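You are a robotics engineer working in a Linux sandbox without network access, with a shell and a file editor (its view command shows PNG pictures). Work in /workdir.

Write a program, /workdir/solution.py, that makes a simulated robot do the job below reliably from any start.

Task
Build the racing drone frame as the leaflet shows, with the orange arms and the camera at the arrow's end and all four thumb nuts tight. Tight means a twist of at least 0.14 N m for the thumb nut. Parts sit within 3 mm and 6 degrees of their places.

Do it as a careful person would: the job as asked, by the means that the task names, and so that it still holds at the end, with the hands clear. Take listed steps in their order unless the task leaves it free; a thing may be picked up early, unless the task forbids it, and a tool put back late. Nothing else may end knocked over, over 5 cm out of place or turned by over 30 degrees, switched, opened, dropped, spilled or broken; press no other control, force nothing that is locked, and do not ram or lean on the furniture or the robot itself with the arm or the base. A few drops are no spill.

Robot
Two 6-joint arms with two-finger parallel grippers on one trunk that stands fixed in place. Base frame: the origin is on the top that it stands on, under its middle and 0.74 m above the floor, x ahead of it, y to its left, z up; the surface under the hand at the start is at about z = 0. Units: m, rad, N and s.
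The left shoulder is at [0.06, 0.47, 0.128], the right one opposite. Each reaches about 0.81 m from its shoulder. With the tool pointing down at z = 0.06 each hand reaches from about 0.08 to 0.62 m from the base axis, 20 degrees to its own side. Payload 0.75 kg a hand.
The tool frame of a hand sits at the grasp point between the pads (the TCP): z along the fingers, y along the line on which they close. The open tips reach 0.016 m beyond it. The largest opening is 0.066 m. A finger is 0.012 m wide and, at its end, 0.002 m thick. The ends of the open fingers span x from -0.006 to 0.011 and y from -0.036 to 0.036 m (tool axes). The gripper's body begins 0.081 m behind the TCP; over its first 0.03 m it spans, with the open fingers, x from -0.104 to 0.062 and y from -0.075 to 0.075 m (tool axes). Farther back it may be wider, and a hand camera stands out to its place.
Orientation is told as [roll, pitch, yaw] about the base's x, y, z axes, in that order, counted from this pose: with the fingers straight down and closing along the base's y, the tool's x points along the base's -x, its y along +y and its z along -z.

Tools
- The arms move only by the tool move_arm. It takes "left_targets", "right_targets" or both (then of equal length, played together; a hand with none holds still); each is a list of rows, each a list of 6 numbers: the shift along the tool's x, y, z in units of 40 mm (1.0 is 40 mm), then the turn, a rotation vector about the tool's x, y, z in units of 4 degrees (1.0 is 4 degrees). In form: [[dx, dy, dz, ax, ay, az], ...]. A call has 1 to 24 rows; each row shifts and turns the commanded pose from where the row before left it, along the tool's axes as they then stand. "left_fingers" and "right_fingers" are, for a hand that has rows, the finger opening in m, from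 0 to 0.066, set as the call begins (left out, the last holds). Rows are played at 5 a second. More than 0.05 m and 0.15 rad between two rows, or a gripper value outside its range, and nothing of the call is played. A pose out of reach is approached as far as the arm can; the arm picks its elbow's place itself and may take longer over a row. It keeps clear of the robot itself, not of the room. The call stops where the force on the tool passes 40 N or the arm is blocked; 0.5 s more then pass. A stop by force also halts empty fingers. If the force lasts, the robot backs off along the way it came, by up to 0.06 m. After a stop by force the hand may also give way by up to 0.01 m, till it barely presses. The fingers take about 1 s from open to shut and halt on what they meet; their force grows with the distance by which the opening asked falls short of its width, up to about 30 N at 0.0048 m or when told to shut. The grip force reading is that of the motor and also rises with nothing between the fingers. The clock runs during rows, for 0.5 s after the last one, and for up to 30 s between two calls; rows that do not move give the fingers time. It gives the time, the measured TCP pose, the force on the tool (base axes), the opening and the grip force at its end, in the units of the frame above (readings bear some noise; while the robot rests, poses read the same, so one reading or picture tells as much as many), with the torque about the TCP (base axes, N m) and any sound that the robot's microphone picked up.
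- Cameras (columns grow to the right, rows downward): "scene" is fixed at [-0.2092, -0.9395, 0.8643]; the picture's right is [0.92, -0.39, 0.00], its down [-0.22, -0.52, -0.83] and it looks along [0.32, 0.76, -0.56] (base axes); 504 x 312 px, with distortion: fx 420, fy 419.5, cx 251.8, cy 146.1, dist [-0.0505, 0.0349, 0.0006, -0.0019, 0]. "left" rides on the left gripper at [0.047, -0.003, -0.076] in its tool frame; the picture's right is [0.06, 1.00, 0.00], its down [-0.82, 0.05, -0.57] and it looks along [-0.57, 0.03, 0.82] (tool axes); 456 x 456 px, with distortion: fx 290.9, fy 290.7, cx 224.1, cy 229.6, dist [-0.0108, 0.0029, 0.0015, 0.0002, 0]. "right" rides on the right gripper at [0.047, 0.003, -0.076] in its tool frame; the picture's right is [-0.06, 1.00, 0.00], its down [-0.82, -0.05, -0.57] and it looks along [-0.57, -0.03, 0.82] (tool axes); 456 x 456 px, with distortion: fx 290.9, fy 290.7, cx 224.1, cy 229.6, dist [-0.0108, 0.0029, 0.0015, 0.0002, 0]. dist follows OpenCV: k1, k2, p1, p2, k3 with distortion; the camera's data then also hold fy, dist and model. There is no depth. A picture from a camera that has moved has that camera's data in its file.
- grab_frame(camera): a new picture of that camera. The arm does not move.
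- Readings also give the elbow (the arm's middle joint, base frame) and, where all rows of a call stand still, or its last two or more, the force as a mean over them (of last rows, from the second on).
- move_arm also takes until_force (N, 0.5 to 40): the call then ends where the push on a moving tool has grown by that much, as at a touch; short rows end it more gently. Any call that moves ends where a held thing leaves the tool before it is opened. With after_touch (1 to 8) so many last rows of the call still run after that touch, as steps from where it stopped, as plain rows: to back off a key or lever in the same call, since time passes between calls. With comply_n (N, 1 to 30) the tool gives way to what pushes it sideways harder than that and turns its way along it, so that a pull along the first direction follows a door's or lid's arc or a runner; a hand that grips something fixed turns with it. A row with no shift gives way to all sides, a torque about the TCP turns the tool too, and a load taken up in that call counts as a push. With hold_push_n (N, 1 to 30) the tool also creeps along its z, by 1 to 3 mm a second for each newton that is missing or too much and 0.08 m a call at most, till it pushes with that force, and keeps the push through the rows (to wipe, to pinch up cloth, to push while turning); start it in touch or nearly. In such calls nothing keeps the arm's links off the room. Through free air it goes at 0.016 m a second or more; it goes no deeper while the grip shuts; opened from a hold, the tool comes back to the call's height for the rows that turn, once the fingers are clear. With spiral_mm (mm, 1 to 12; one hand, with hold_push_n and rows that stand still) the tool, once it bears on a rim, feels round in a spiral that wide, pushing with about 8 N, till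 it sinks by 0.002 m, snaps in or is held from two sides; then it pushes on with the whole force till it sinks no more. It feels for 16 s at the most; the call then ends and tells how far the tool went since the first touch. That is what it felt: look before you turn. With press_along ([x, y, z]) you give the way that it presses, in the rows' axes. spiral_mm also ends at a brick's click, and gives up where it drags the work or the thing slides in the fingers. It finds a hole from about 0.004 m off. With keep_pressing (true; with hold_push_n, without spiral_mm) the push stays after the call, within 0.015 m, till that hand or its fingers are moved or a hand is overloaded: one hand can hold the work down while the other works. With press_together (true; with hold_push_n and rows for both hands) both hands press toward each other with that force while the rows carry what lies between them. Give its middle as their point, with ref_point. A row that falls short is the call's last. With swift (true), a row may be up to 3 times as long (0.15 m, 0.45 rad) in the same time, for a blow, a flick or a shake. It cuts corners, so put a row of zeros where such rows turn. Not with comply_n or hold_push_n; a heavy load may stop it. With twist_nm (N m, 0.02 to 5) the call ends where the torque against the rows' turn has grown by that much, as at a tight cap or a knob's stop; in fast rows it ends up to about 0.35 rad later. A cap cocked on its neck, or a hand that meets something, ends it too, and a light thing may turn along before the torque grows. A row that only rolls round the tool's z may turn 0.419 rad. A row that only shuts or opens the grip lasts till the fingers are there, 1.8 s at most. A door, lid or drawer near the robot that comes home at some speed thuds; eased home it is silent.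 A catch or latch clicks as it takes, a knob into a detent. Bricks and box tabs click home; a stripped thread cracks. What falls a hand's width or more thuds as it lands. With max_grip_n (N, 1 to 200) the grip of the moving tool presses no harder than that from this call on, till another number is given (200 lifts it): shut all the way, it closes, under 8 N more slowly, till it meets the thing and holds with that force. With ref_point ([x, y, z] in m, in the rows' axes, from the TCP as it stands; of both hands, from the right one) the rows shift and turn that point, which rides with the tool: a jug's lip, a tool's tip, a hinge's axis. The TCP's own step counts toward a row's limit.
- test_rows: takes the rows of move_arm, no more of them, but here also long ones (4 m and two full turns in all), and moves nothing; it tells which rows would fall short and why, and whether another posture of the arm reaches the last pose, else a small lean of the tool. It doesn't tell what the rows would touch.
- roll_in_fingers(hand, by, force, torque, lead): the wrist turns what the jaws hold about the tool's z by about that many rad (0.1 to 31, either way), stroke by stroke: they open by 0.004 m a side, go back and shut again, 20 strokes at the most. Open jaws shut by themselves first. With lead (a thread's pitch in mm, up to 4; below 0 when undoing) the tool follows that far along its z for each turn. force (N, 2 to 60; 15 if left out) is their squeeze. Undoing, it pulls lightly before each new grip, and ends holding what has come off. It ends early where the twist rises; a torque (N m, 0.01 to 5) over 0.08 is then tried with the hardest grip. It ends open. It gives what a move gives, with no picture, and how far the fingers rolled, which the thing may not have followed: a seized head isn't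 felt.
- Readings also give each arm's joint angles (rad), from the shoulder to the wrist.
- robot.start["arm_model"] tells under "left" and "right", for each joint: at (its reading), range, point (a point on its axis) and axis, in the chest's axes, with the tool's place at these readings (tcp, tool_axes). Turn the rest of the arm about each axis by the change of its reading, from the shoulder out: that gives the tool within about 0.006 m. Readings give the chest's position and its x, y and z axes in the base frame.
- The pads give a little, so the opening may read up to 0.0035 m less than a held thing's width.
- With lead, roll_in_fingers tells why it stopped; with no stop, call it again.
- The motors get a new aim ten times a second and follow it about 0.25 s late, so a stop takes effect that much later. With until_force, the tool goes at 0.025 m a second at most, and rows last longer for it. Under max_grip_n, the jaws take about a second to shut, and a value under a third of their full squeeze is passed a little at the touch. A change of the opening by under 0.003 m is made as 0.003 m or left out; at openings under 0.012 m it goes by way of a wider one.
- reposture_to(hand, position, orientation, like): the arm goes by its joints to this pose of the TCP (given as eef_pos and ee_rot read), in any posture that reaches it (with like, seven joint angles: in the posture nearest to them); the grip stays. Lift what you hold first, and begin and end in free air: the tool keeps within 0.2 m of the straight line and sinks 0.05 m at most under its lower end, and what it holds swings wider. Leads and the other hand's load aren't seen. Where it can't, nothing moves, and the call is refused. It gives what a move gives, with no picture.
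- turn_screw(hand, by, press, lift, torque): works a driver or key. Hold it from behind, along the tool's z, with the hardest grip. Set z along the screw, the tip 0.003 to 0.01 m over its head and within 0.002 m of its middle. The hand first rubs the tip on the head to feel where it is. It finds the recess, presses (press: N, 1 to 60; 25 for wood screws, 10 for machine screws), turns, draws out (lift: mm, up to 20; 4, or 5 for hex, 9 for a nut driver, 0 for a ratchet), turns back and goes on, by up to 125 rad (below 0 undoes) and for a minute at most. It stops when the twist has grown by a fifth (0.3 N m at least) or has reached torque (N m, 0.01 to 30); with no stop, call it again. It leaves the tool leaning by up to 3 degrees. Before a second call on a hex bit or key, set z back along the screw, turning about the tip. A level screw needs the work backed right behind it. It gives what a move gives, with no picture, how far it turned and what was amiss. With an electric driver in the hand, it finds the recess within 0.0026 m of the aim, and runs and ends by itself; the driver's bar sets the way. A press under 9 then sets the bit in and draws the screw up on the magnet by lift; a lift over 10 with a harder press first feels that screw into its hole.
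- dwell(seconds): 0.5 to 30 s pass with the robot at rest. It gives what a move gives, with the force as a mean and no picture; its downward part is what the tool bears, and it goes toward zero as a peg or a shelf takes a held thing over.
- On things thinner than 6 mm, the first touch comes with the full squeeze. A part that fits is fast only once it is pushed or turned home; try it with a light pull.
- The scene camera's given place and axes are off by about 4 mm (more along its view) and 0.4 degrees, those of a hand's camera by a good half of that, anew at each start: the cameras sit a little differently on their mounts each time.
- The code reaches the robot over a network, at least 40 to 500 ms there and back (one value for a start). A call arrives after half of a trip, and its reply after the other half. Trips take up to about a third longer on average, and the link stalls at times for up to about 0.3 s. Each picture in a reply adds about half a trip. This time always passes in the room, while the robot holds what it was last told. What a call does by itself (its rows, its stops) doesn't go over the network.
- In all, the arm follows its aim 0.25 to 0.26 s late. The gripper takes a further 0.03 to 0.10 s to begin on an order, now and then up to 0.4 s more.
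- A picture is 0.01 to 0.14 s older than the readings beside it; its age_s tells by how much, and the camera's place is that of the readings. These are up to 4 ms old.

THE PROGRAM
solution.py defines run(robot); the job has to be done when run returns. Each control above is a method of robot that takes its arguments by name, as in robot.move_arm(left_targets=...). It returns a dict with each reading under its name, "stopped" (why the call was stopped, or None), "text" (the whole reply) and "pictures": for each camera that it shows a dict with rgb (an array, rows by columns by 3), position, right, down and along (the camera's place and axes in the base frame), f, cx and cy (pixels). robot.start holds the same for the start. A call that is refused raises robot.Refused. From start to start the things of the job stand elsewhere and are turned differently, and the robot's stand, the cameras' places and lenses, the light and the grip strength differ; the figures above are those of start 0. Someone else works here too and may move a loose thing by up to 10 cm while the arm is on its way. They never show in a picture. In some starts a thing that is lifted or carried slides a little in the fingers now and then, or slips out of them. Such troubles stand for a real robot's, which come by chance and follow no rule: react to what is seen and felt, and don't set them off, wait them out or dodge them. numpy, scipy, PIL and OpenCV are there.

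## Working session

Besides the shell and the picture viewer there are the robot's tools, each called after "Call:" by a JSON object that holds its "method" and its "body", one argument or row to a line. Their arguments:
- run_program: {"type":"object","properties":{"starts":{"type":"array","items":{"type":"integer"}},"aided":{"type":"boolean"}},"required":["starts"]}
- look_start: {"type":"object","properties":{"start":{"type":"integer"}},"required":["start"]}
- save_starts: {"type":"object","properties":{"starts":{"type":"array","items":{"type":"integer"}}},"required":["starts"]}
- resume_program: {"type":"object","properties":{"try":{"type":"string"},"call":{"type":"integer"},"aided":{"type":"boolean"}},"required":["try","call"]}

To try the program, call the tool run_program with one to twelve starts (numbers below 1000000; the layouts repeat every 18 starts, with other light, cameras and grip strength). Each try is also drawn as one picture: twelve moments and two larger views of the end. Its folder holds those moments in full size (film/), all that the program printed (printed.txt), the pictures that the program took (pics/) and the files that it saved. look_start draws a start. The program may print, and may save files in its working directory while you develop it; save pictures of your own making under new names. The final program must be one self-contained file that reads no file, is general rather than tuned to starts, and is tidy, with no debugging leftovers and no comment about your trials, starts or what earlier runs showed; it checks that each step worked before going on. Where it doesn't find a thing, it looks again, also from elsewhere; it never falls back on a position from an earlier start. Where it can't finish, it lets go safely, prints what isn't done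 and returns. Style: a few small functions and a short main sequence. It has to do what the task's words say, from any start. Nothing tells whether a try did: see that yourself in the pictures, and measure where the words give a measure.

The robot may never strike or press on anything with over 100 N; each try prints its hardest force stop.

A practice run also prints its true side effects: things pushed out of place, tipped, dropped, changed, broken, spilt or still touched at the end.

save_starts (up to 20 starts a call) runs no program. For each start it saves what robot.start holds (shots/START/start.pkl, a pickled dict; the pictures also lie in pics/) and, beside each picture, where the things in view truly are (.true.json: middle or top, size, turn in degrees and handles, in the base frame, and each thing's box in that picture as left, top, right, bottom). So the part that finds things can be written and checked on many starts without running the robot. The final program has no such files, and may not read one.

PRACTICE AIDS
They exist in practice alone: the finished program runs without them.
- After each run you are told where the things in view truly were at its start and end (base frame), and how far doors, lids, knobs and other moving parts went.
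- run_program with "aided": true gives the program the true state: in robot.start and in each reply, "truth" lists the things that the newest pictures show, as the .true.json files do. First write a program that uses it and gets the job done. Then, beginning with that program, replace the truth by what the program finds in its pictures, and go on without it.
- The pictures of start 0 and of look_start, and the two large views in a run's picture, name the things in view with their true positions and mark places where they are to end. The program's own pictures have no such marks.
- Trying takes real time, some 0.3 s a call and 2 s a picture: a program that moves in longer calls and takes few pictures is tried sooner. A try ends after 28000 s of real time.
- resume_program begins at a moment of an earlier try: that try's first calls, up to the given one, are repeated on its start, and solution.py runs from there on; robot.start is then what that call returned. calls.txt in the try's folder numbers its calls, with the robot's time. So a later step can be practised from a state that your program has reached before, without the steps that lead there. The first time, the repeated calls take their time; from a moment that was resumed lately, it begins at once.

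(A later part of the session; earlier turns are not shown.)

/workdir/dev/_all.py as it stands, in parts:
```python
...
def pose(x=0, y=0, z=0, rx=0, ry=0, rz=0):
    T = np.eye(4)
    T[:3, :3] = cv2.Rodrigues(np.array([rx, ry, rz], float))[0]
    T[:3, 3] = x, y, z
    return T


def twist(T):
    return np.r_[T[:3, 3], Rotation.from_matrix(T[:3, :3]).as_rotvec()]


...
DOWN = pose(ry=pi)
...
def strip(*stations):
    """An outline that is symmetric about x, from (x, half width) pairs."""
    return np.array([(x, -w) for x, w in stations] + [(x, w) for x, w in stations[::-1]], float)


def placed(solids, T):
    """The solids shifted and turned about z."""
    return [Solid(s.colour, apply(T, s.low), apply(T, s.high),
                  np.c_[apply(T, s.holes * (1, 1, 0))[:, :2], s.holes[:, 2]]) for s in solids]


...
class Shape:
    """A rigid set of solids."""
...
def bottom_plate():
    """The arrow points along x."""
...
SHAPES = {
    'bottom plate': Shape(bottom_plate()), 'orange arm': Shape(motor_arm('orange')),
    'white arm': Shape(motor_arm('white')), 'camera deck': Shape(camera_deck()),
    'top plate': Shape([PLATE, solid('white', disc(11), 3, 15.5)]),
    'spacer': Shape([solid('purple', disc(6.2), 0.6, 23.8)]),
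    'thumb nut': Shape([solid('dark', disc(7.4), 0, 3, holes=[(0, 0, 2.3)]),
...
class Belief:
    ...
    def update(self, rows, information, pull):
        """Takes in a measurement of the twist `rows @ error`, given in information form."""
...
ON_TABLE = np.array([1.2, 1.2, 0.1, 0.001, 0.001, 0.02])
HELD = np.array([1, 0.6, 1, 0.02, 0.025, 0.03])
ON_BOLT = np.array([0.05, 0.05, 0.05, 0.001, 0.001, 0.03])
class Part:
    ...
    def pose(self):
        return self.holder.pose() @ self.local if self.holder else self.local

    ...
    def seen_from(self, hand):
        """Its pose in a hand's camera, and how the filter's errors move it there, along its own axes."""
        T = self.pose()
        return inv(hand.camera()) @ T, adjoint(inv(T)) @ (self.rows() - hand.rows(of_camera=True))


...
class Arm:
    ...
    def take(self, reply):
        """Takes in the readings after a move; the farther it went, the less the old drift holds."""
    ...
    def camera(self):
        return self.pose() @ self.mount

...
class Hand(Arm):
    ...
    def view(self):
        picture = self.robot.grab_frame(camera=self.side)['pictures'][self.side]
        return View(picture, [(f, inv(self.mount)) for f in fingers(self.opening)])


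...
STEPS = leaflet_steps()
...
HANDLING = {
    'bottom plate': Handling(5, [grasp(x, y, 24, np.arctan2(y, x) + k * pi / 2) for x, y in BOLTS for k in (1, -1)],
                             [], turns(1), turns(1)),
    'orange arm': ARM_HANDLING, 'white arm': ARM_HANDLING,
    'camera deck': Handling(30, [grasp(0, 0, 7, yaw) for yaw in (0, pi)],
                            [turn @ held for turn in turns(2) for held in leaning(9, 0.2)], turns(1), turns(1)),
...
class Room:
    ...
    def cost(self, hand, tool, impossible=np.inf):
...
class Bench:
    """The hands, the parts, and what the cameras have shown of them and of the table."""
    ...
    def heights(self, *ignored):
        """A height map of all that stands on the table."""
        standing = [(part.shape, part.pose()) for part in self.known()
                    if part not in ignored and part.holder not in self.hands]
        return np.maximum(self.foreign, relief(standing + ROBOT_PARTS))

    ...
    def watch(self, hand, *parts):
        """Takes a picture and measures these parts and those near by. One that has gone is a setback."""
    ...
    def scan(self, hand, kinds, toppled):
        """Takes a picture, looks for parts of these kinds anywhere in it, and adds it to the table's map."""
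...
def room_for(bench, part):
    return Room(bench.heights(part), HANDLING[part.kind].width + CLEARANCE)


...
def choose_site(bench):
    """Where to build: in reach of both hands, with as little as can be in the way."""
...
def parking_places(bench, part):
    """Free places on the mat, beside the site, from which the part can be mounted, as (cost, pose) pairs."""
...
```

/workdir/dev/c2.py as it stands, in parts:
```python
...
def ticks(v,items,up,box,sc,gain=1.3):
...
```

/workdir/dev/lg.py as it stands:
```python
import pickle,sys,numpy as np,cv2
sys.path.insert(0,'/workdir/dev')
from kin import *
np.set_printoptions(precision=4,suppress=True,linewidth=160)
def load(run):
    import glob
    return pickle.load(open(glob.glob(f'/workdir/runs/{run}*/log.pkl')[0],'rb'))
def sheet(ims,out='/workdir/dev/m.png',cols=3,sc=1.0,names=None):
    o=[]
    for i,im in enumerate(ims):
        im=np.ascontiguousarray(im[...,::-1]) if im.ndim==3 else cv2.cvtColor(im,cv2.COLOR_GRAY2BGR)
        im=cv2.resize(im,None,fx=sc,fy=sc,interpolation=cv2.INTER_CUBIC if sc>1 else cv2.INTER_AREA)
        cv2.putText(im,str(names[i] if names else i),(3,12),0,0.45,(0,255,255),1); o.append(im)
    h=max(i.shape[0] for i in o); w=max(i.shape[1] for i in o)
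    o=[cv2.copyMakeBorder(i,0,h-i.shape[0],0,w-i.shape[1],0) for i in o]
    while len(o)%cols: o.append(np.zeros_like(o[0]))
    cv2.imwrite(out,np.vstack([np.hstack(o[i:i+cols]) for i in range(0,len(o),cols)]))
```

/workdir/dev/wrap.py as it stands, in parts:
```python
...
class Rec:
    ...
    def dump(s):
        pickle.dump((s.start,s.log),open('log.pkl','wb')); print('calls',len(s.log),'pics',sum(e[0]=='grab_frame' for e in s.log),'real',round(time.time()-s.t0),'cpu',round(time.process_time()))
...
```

```bash
cd /workdir/dev; export OMP_NUM_THREADS=1; cat > tq.py <<'E'
from eng import *
for a in sys.argv[1:]:
    run,*lo=a.split(':'); st,L=load(run); lo=int((lo or [0])[0])
    EV=[l.split() for l in open(glob.glob(f'/workdir/runs/{run}*/events.txt')[0]) if l[:4].strip().isdigit()]
    last=None
    for w in EV:
        n=int(w[0])
        if n<lo: continue
        if w[1:3]==['>','screw_down']: side=w[3]; print(run,n,side,w[-1])
        if w[2:3]==['torque_in_steps']:
            rows=[]; j=n-1
            while L[j][0]=='move_arm' and len(L[j][1].get(side+'_targets',[]))==1 and abs(L[j][1][side+'_targets'][0][5]*np.radians(4)-0.13)<.01 and len(rows)<7: rows.append(L[j][2]); j-=1
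            rows=rows[::-1]
            if not rows: continue
            tz=[-(Rotation.from_euler('xyz',r[side+'_ee_rot']).as_matrix()@DOWN[:3,:3])[:,2]@r[side+'_torque'] for r in rows]
            print('  %4d'%n,'q6 %5.2f'%rows[-1][side+'_joint angles'][-1],' '.join('%5.2f'%t for t in tz).ljust(42),'w %.1f-%.1f'%(rows[0][side+'_grip_width']*1e3,rows[-1][side+'_grip_width']*1e3),'g %.0f'%rows[-1][side+'_grasp_force'],'F',rows[-1][side+'_force'])
E
python tq.py 020_start110 020_start116
```

```text
020_start110 706 right nut#13
   713 q6 -1.79 -0.00 -0.04 -0.03  0.03  0.04  0.00  0.06  w 30.8-30.8 g 0 F [-2.4, -8.6, -2.0]
   720 q6 -0.88  0.03 -0.01  0.03  0.03 -0.02  0.01  0.03  w 30.8-30.8 g 0 F [-1.8, -7.9, -0.7]
   756 q6  1.12  0.25  0.30  0.25  0.11  0.09  0.17  0.12  w 18.4-17.3 g 23 F [-1.7, -0.8, -0.1]
   770 q6  1.13  0.07  0.27  0.25  0.22  0.13  0.16 -0.09  w 18.4-16.1 g 23 F [1.8, 14.4, -0.3]
   784 q6  1.11  0.03  0.19  0.26  0.24  0.10  0.19  0.10  w 18.4-17.3 g 23 F [-2.5, -2.9, 1.1]
   799 q6  1.12  0.13  0.24  0.25  0.25  0.10  0.16  0.15  w 18.4-17.7 g 23 F [-4.1, -3.1, -0.3]
   812 q6  1.11  0.11  0.18  0.29  0.25  0.03  0.16  0.16  w 18.9-17.5 g 23 F [0.1, 5.8, 0.5]
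   827 q6  1.11  0.07  0.15  0.28  0.27  0.11  0.11  0.21  w 18.6-17.7 g 23 F [-3.7, 0.3, 2.3]
   839 q6  1.11  0.11  0.07  0.28  0.22  0.15  0.10  0.09  w 18.9-18.4 g 23 F [-0.8, -5.1, 3.5]
   851 q6  1.12  0.12  0.09  0.24  0.33  0.17  0.11  0.18  w 18.9-17.9 g 22 F [-0.8, 4.1, 4.5]
   863 q6  1.12  0.11  0.02  0.24  0.21  0.24  0.16  0.08  w 18.9-18.4 g 23 F [-0.6, -4.6, 1.2]
   875 q6  1.11  0.16  0.11  0.19  0.31  0.26  0.11  0.14  w 19.1-17.9 g 22 F [-1.8, -0.3, 5.0]
   888 q6  1.11  0.14  0.07  0.14  0.25  0.22  0.13  0.20  w 19.1-17.9 g 23 F [-1.6, 4.3, 4.1]
020_start110 923 left nut#14
   930 q6  1.80 -0.01  0.02  0.01 -0.02  0.03  0.01  0.07  w 30.6-30.6 g 0 F [-3.4, 6.7, -0.6]
   937 q6  0.90 -0.02  0.02  0.03  0.00  0.02  0.01  0.04  w 30.6-30.6 g 0 F [-2.3, 6.8, -0.7]
   975 q6  1.11  0.23  0.16  0.07  0.15  0.26  0.27  0.29  w 18.9-18.6 g 22 F [-2.2, 5.7, -0.7]
020_start110 1013 left nut#12
  1020 q6  1.81  0.02  0.01  0.01 -0.02 -0.00  0.02  0.00  w 30.6-30.6 g 0 F [-0.4, 1.0, 1.6]
  1027 q6  0.90  0.02  0.02  0.02  0.03  0.03  0.04 -0.00  w 30.6-30.6 g 0 F [-3.4, 8.2, -1.7]
  1061 q6 -0.24  0.12  0.05  0.28  0.35  0.27              w 19.1-18.9 g 23 F [1.0, 2.7, 0.2]
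020_start110 1101 right nut#11
  1108 q6 -1.77  0.01  0.00 -0.04  0.06  0.03  0.02  0.00  w 30.6-30.6 g 0 F [-2.2, -7.6, -2.0]
  1115 q6 -0.86  0.05  0.01 -0.00  0.00  0.02 -0.01  0.03  w 30.6-30.6 g 0 F [-2.3, -8.3, -2.1]
  1153 q6 -0.14  0.19  0.14  0.10  0.23  0.24  0.26  0.15  w 19.1-19.1 g 23 F [2.1, 1.0, 4.1]
  1168 q6 -0.14  0.24  0.19  0.13 -0.00  0.21  0.26  0.24  w 18.6-18.6 g 23 F [3.3, 9.8, 1.3]
  1181 q6 -0.13  0.23  0.24  0.12  0.15  0.07 -0.02  0.03  w 18.4-14.3 g 23 F [-4.4, -8.6, 3.5]
020_start110 1220 right nut#11
  1227 q6 -1.78  0.00 -0.04  0.01  0.01 -0.03  0.00 -0.01  w 30.6-30.6 g 0 F [-3.3, -8.0, -2.1]
  1234 q6 -0.87  0.05  0.02  0.04  0.02  0.04  0.01  0.03  w 30.6-30.6 g 0 F [-1.4, -3.6, 0.6]
020_start116 820 left nut#11
   827 q6  1.81  0.01  0.06  0.02  0.07  0.02  0.03  0.01  w 30.6-30.6 g 0 F [-1.6, 5.6, 1.2]
   834 q6  0.90  0.01  0.06  0.01  0.01  0.03  0.04  0.05  w 30.6-30.6 g 0 F [-4.3, 13.0, -1.8]
   867 q6 -1.62  0.13  0.05  0.19  0.24  0.31  0.30        w 18.7-18.4 g 26 F [3.3, -6.1, 0.8]
020_start116 895 right nut#14
   902 q6 -1.79  0.02  0.01  0.03  0.02  0.03  0.04  0.05  w 30.6-30.6 g 0 F [0.7, 3.6, 3.0]
   909 q6 -0.87 -0.01  0.02  0.07  0.03  0.03  0.05  0.01  w 30.6-30.6 g 0 F [0.6, 1.1, 2.7]
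   946 q6  1.18  0.20  0.24  0.06  0.06  0.18  0.21  0.32  w 18.7-18.4 g 26 F [0.5, 1.4, 0.1]
   955 q6  0.79  0.08  0.26  0.34  0.32                    w 18.4-18.7 g 26 F [-0.6, -0.8, 2.7]
020_start116 1000 right nut#12
  1007 q6 -1.78  0.08  0.08  0.03  0.02  0.00  0.01  0.01  w 30.6-30.6 g 0 F [-3.2, -8.2, -1.5]
  1014 q6 -0.87  0.06  0.05  0.06  0.06  0.03  0.02  0.01  w 30.6-30.6 g 0 F [-1.4, -8.0, -1.3]
  1046 q6 -0.72  0.17  0.32  0.25  0.20                    w 18.4-18.7 g 26 F [3.2, 1.4, 2.2]
020_start116 1088 left nut#13
  1095 q6  1.81  0.07  0.02  0.05  0.01 -0.00  0.00  0.01  w 30.6-30.6 g 0 F [-3.3, 10.0, -0.9]
  1102 q6  0.90 -0.00  0.05  0.02  0.05  0.04 -0.00  0.08  w 30.6-30.6 g 0 F [0.1, -2.0, 2.4]
  1138 q6 -0.15  0.14  0.09  0.18  0.33  0.34              w 18.7-18.4 g 26 F [0.5, 5.5, -0.7]
```

```bash
cd /workdir/dev; export OMP_NUM_THREADS=1; cat /tmp/rp1*.txt | tail -12; cat > tt.py <<'E'
# true poses of a kind at pictures: tt.py RUN kind lo hi
from eng import *
run,kind,lo,hi=sys.argv[1:]; st,L=load(run); last=None
for i in range(int(lo),int(hi)):
    n,k,r=L[i]
    if n=='grab_frame':
        s=' | '.join('%s %s yaw %s tilt %s z %s'%(t['name'][:6],(np.array(t['centre'][:2])*1e3).round(),t['yaw'],t['tilt'],(np.array(t['foot_top_z'])*1e3).round()) for t in r['truth'] if any(x in t['name'] for x in kind.split(',')))
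        if s!=last: print(i+1,s)
        last=s
E
python tt.py 020_start116 "top plate,bottom" 377 500
```

```text
Trying again: the thumb nut slipped from the fingers.
Trying again: the thumb nut is not where it should be.
ended IndexError('list index out of range')
1254 1254 2372
Trying again: the top plate is not where it should be.
Giving up: the top plate is not to be found. Not done: fit the orange arm, fit the orange arm, fit the white arm, fit the white arm, fit the camera deck, fit the spacer, fit the spacer, fit the spacer, fit the spacer, fit the top plate, fit the thumb nut, run it down, fit the thumb nut, run it down, fit the thumb nut, run it down, fit the thumb nut, run it down, tighten thumb nut 1, tighten thumb nut 3, tighten thumb nut 2, tighten thumb nut 4.
399 399 479
Trying again: the fingers missed the top plate.
Trying again: the top plate does not go over the bolts.
Trying again: the bottom plate is not where it should be.
The frame is built and its four thumb nuts are tight.
1145 1145 1978
381 bottom [215.   1.] yaw 90.0 tilt 0 z [ 0. 50.] | top pl [394.  46.] yaw 89.0 tilt 0 z [ 0. 16.]
383 bottom [215.   1.] yaw 90.0 tilt 0 z [ 0. 50.] | top pl [374.   9.] yaw 87.0 tilt 0 z [ 0. 16.]
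393 bottom [215.   1.] yaw 90.0 tilt 0 z [ 0. 50.] | top pl [359. -17.] yaw 86.0 tilt 0 z [ 0. 16.]
406 bottom [215.   1.] yaw 90.0 tilt 0 z [ 0. 50.] | top pl [359. -16.] yaw 87.0 tilt 0 z [19. 35.]
408 bottom [215.   1.] yaw 90.0 tilt 0 z [ 0. 50.] | top pl [197.   0.] yaw 0.0 tilt 1 z [76. 92.]
410 bottom [215.   1.] yaw 90.0 tilt 0 z [ 0. 50.] | top pl [193.  -1.] yaw 0.0 tilt 1 z [64. 80.]
413 bottom [215.   1.] yaw 90.0 tilt 0 z [ 0. 50.] | top pl [193.  -1.] yaw 0.0 tilt 0 z [50. 66.]
417 bottom [215.   1.] yaw 90.0 tilt 0 z [ 0. 50.] | top pl [193.   1.] yaw 0.0 tilt 0 z [50. 65.]
419 bottom [215.   1.] yaw 90.0 tilt 0 z [ 0. 50.] | top pl [193.  -2.] yaw 0.0 tilt 1 z [56. 73.]
422 bottom [215.   1.] yaw 90.0 tilt 0 z [ 0. 50.] | top pl [192.  -2.] yaw 0.0 tilt 1 z [50. 68.]
429 bottom [215.   1.] yaw 90.0 tilt 0 z [ 0. 50.] | top pl [192.  -1.] yaw 0.0 tilt 0 z [50. 65.]
431 bottom [215.   1.] yaw 90.0 tilt 0 z [ 0. 50.] | top pl [192.   0.] yaw 0.0 tilt 1 z [60. 76.]
434 bottom [215.   1.] yaw 90.0 tilt 0 z [ 0. 50.] | top pl [193.   0.] yaw 0.0 tilt 0 z [50. 66.]
440 bottom [215.   1.] yaw 90.0 tilt 0 z [ 0. 50.] | top pl [192.   1.] yaw 0.0 tilt 0 z [50. 65.]
442 bottom [215.   1.] yaw 90.0 tilt 0 z [ 0. 50.] | top pl [191.  -2.] yaw 0.0 tilt 1 z [58. 75.]
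445 bottom [215.   1.] yaw 90.0 tilt 0 z [ 0. 50.] | top pl [192.  11.] yaw 1.0 tilt 1 z [50. 67.]
454 bottom [215.   1.] yaw 90.0 tilt 0 z [ 0. 50.] | top pl [193.   9.] yaw 0.0 tilt 0 z [50. 65.]
456 bottom [215.   1.] yaw 90.0 tilt 0 z [ 0. 50.] | top pl [387. -29.] yaw -91.0 tilt 1 z [15. 32.]
461 bottom [215.   1.] yaw 90.0 tilt 0 z [ 0. 50.] | top pl [389. -28.] yaw -90.0 tilt 0 z [ 0. 16.]
475 bottom [215.   1.] yaw 90.0 tilt 0 z [ 0. 50.] | top pl [387. -29.] yaw -90.0 tilt 1 z [18. 35.]
478 bottom [215.   1.] yaw 90.0 tilt 0 z [ 0. 50.] | top pl [197.  14.] yaw 90.0 tilt 1 z [79. 96.]
480 bottom [215.   1.] yaw 90.0 tilt 0 z [ 0. 50.] | top pl [196.  20.] yaw 90.0 tilt 2 z [63. 81.]
483 bottom [215.   1.] yaw 90.0 tilt 0 z [ 0. 50.] | top pl [392. -48.] yaw -91.0 tilt 2 z [23. 42.]
488 bottom [215.   1.] yaw 90.0 tilt 0 z [ 0. 50.] | top pl [392. -50.] yaw -91.0 tilt 0 z [ 0. 16.]
```

```bash
cd /workdir/dev; export OMP_NUM_THREADS=1; cat > sn.py <<'E'
# overlays of the belief recorded in a run's trace: sn.py RUN n1,n2 [box]  (belief just before that picture; n+ = before the next)
from eng import *
import functools
from c2 import ticks
@functools.lru_cache(None)
def frame_shape(n): return Shape(bottom_plate()+[s for k,seat in STEPS[4:4+n] for s in placed(SHAPES[k].solids,seat)])
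class Fake:
    def __init__(s,st): s.start=st
def restore(run,n):
    st,L=load(run); TR=pickle.load(open(glob.glob(f'/workdir/runs/{run}*/trace.pkl')[0],'rb')); r=Fake(st); b=Bench(r)
    O={p.at.start:p for p in b.parts}; O.update({h.side:h for h in b.hands}); O[None]=None
    m,ids,what,*a=next(e for e in TR if e[0]>=n-1 and e[2]=='watch'); s=a[-1]
    b.belief.covariance=s['cov'].copy()
    for k,v in s['hands'].items(): O[k].offset,O[k].drift,O[k].mount,O[k].joints=(x.copy() for x in v)
    b.parts=[p for p in b.parts if p.at.start in ids]; b.frame.shape=frame_shape(len(STEPS)+1-len(b.parts))
    for k,(h,local,q) in s['parts'].items(): O[k].holder,O[k].local,O[k].quality=O[h],local.copy(),q; O[k].play=HELD if h else ON_TABLE
    for p in b.parts:
        if p.holder is b.frame and p.kind.endswith(('arm','nut')): b.fitted.append(p); p.play=ON_BOLT
    h=O[a[0]]; h.opening=next(1000*e[2][h.side+'_grip_width'] for e in L[m::-1] if h.side+'_grip_width' in e[2])
    r.grab_frame=lambda camera: L[m][2]
    return b,h,[O[i] for i in a[1]],h.view(),m+1
if __name__=='__main__':
    ims=[]; names=[]
    for n in sys.argv[2].split(','):
        b,h,parts,v,m=restore(sys.argv[1],int(n.strip('+')))
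        if n.endswith('+'):
            try: b.watch(h,*parts)
            except Setback as e: print(e)
        near=list(dict.fromkeys([*parts,*b.near(h,260)]))
        ims.append(ticks(v,[(p.shape,p.seen_from(h)[0]) for p in near],h.camera()[2,:3],(0,0,456,380),1.5)); names.append(n)
    sheet(ims,cols=2,names=names)
E
python sn.py 020_start116 408,408+,410+,413+
```

```text
(no output)
```

View /workdir/dev/m.png

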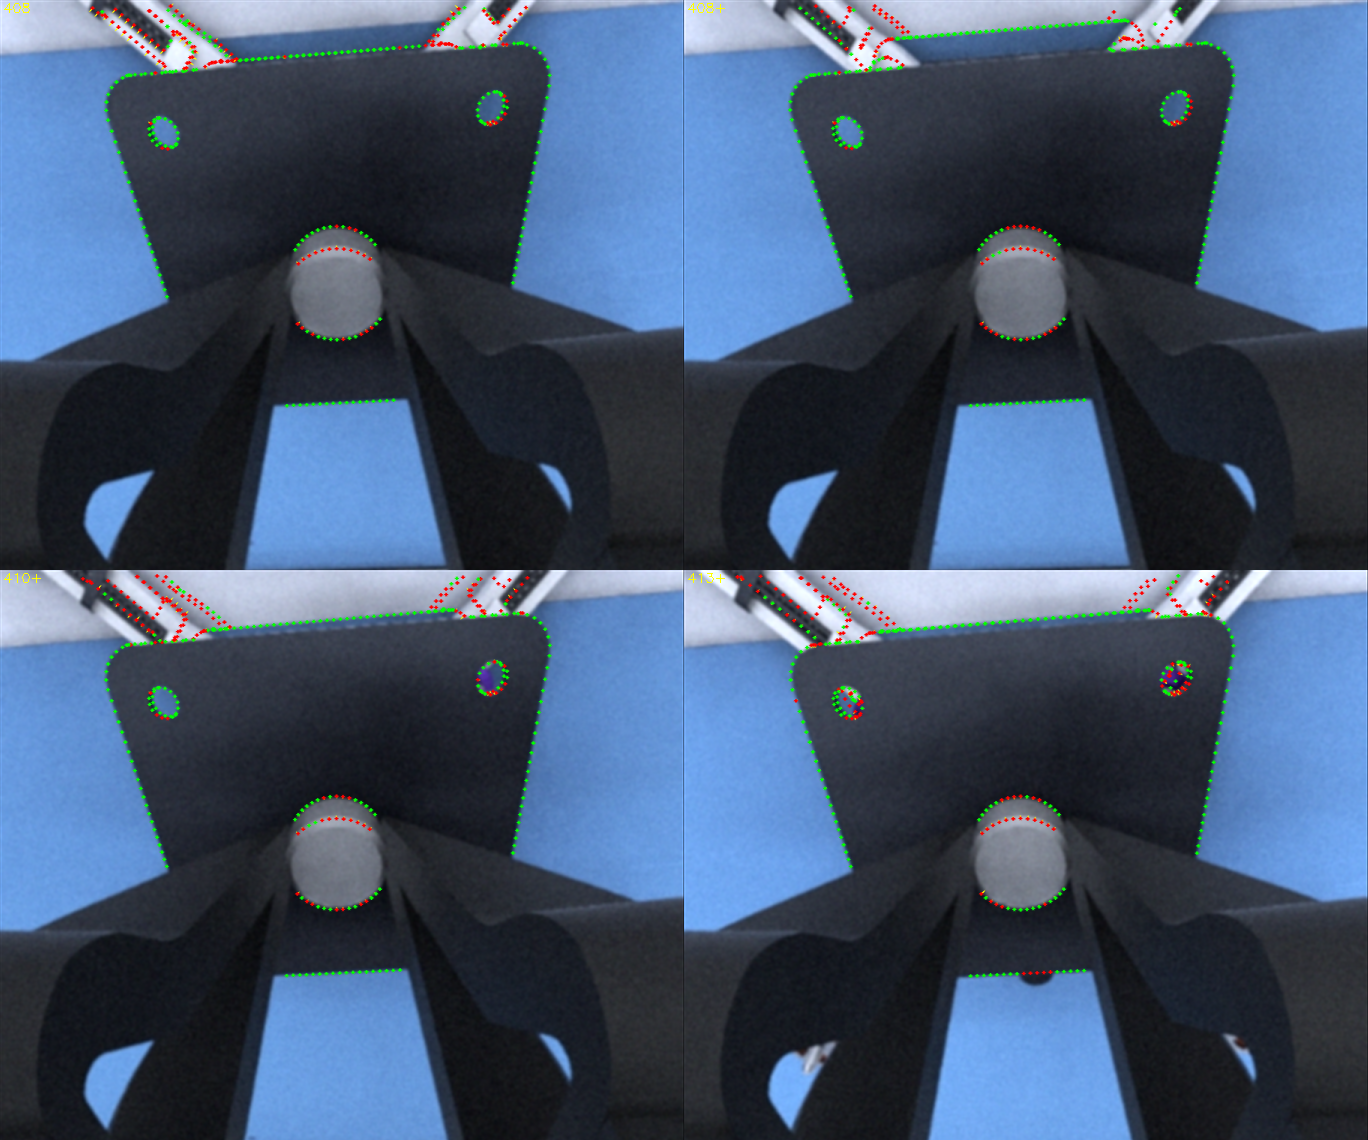

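```bash
cd /workdir/dev; export OMP_NUM_THREADS=1 OPENBLAS_NUM_THREADS=1; cat > sv.py <<'E'
# replays a run's survey pictures with the present code, and pickles the bench
from eng import *
import eng
class Fake:
    def __init__(s,st): s.start=st
def surveyed(run,fresh=False):
    st,L=load(run); r=Fake(st); b=Bench(r); H={h.side:h for h in b.hands}; n=0
    for name,k,rep in L:
        if name=='move_arm': H['left' if 'left_targets' in k else 'right'].take(rep)
        else:
            r.grab_frame=lambda camera: rep; b.scan(H[k['camera']],HANDLING,toppled=False); n+=1
            if n==10: break
    del r.grab_frame
    for h in b.hands: h.aim=h.pose()
    return b
def showmap(b,out='m.png'):
    h=b.heights(); im=np.dstack([np.clip(h*4,0,255),np.clip(b.foreign*4,0,255),b.mat*90]).astype(np.uint8)
    sheet([im.transpose(1,0,2)[::-1,::-1]],out='/workdir/dev/'+out,cols=1,sc=2.5)
if __name__=='__main__':
    b=surveyed(sys.argv[1]); showmap(b)
    part=[p for p in b.parts if p.kind=='top plate'][0]; b.site=choose_site(b); print(twist(part.pose()),twist(b.site))
    room=room_for(b,part)
    for h in b.hands:
        print(h.side,[round(room.cost(h,part.pose()@a@HANDLING[part.kind].grasps[0]),1) for a in HANDLING[part.kind].aliases])
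    P=parking_places(b,part); print(len(P),sorted(c for c,_ in P)[:5])
    pickle.dump((b.mat,b.foreign,[(p.kind,p.local) for p in b.parts]),open('/tmp/sv.pkl','wb'))
E
time python sv.py 020_start114
```

```text
[187.232  14.501  -0.122  -0.     -0.001   0.715] [200.      0.      0.     -0.     -0.     -1.571]
left [np.float64(0.0), np.float64(0.4), np.float64(1.0), np.float64(0.0)]
right [np.float64(0.0), np.float64(0.0), np.float64(1.0), np.float64(0.0)]
0 []
real	0m56.984s
user	0m56.480s
sys	0m3.578s
```

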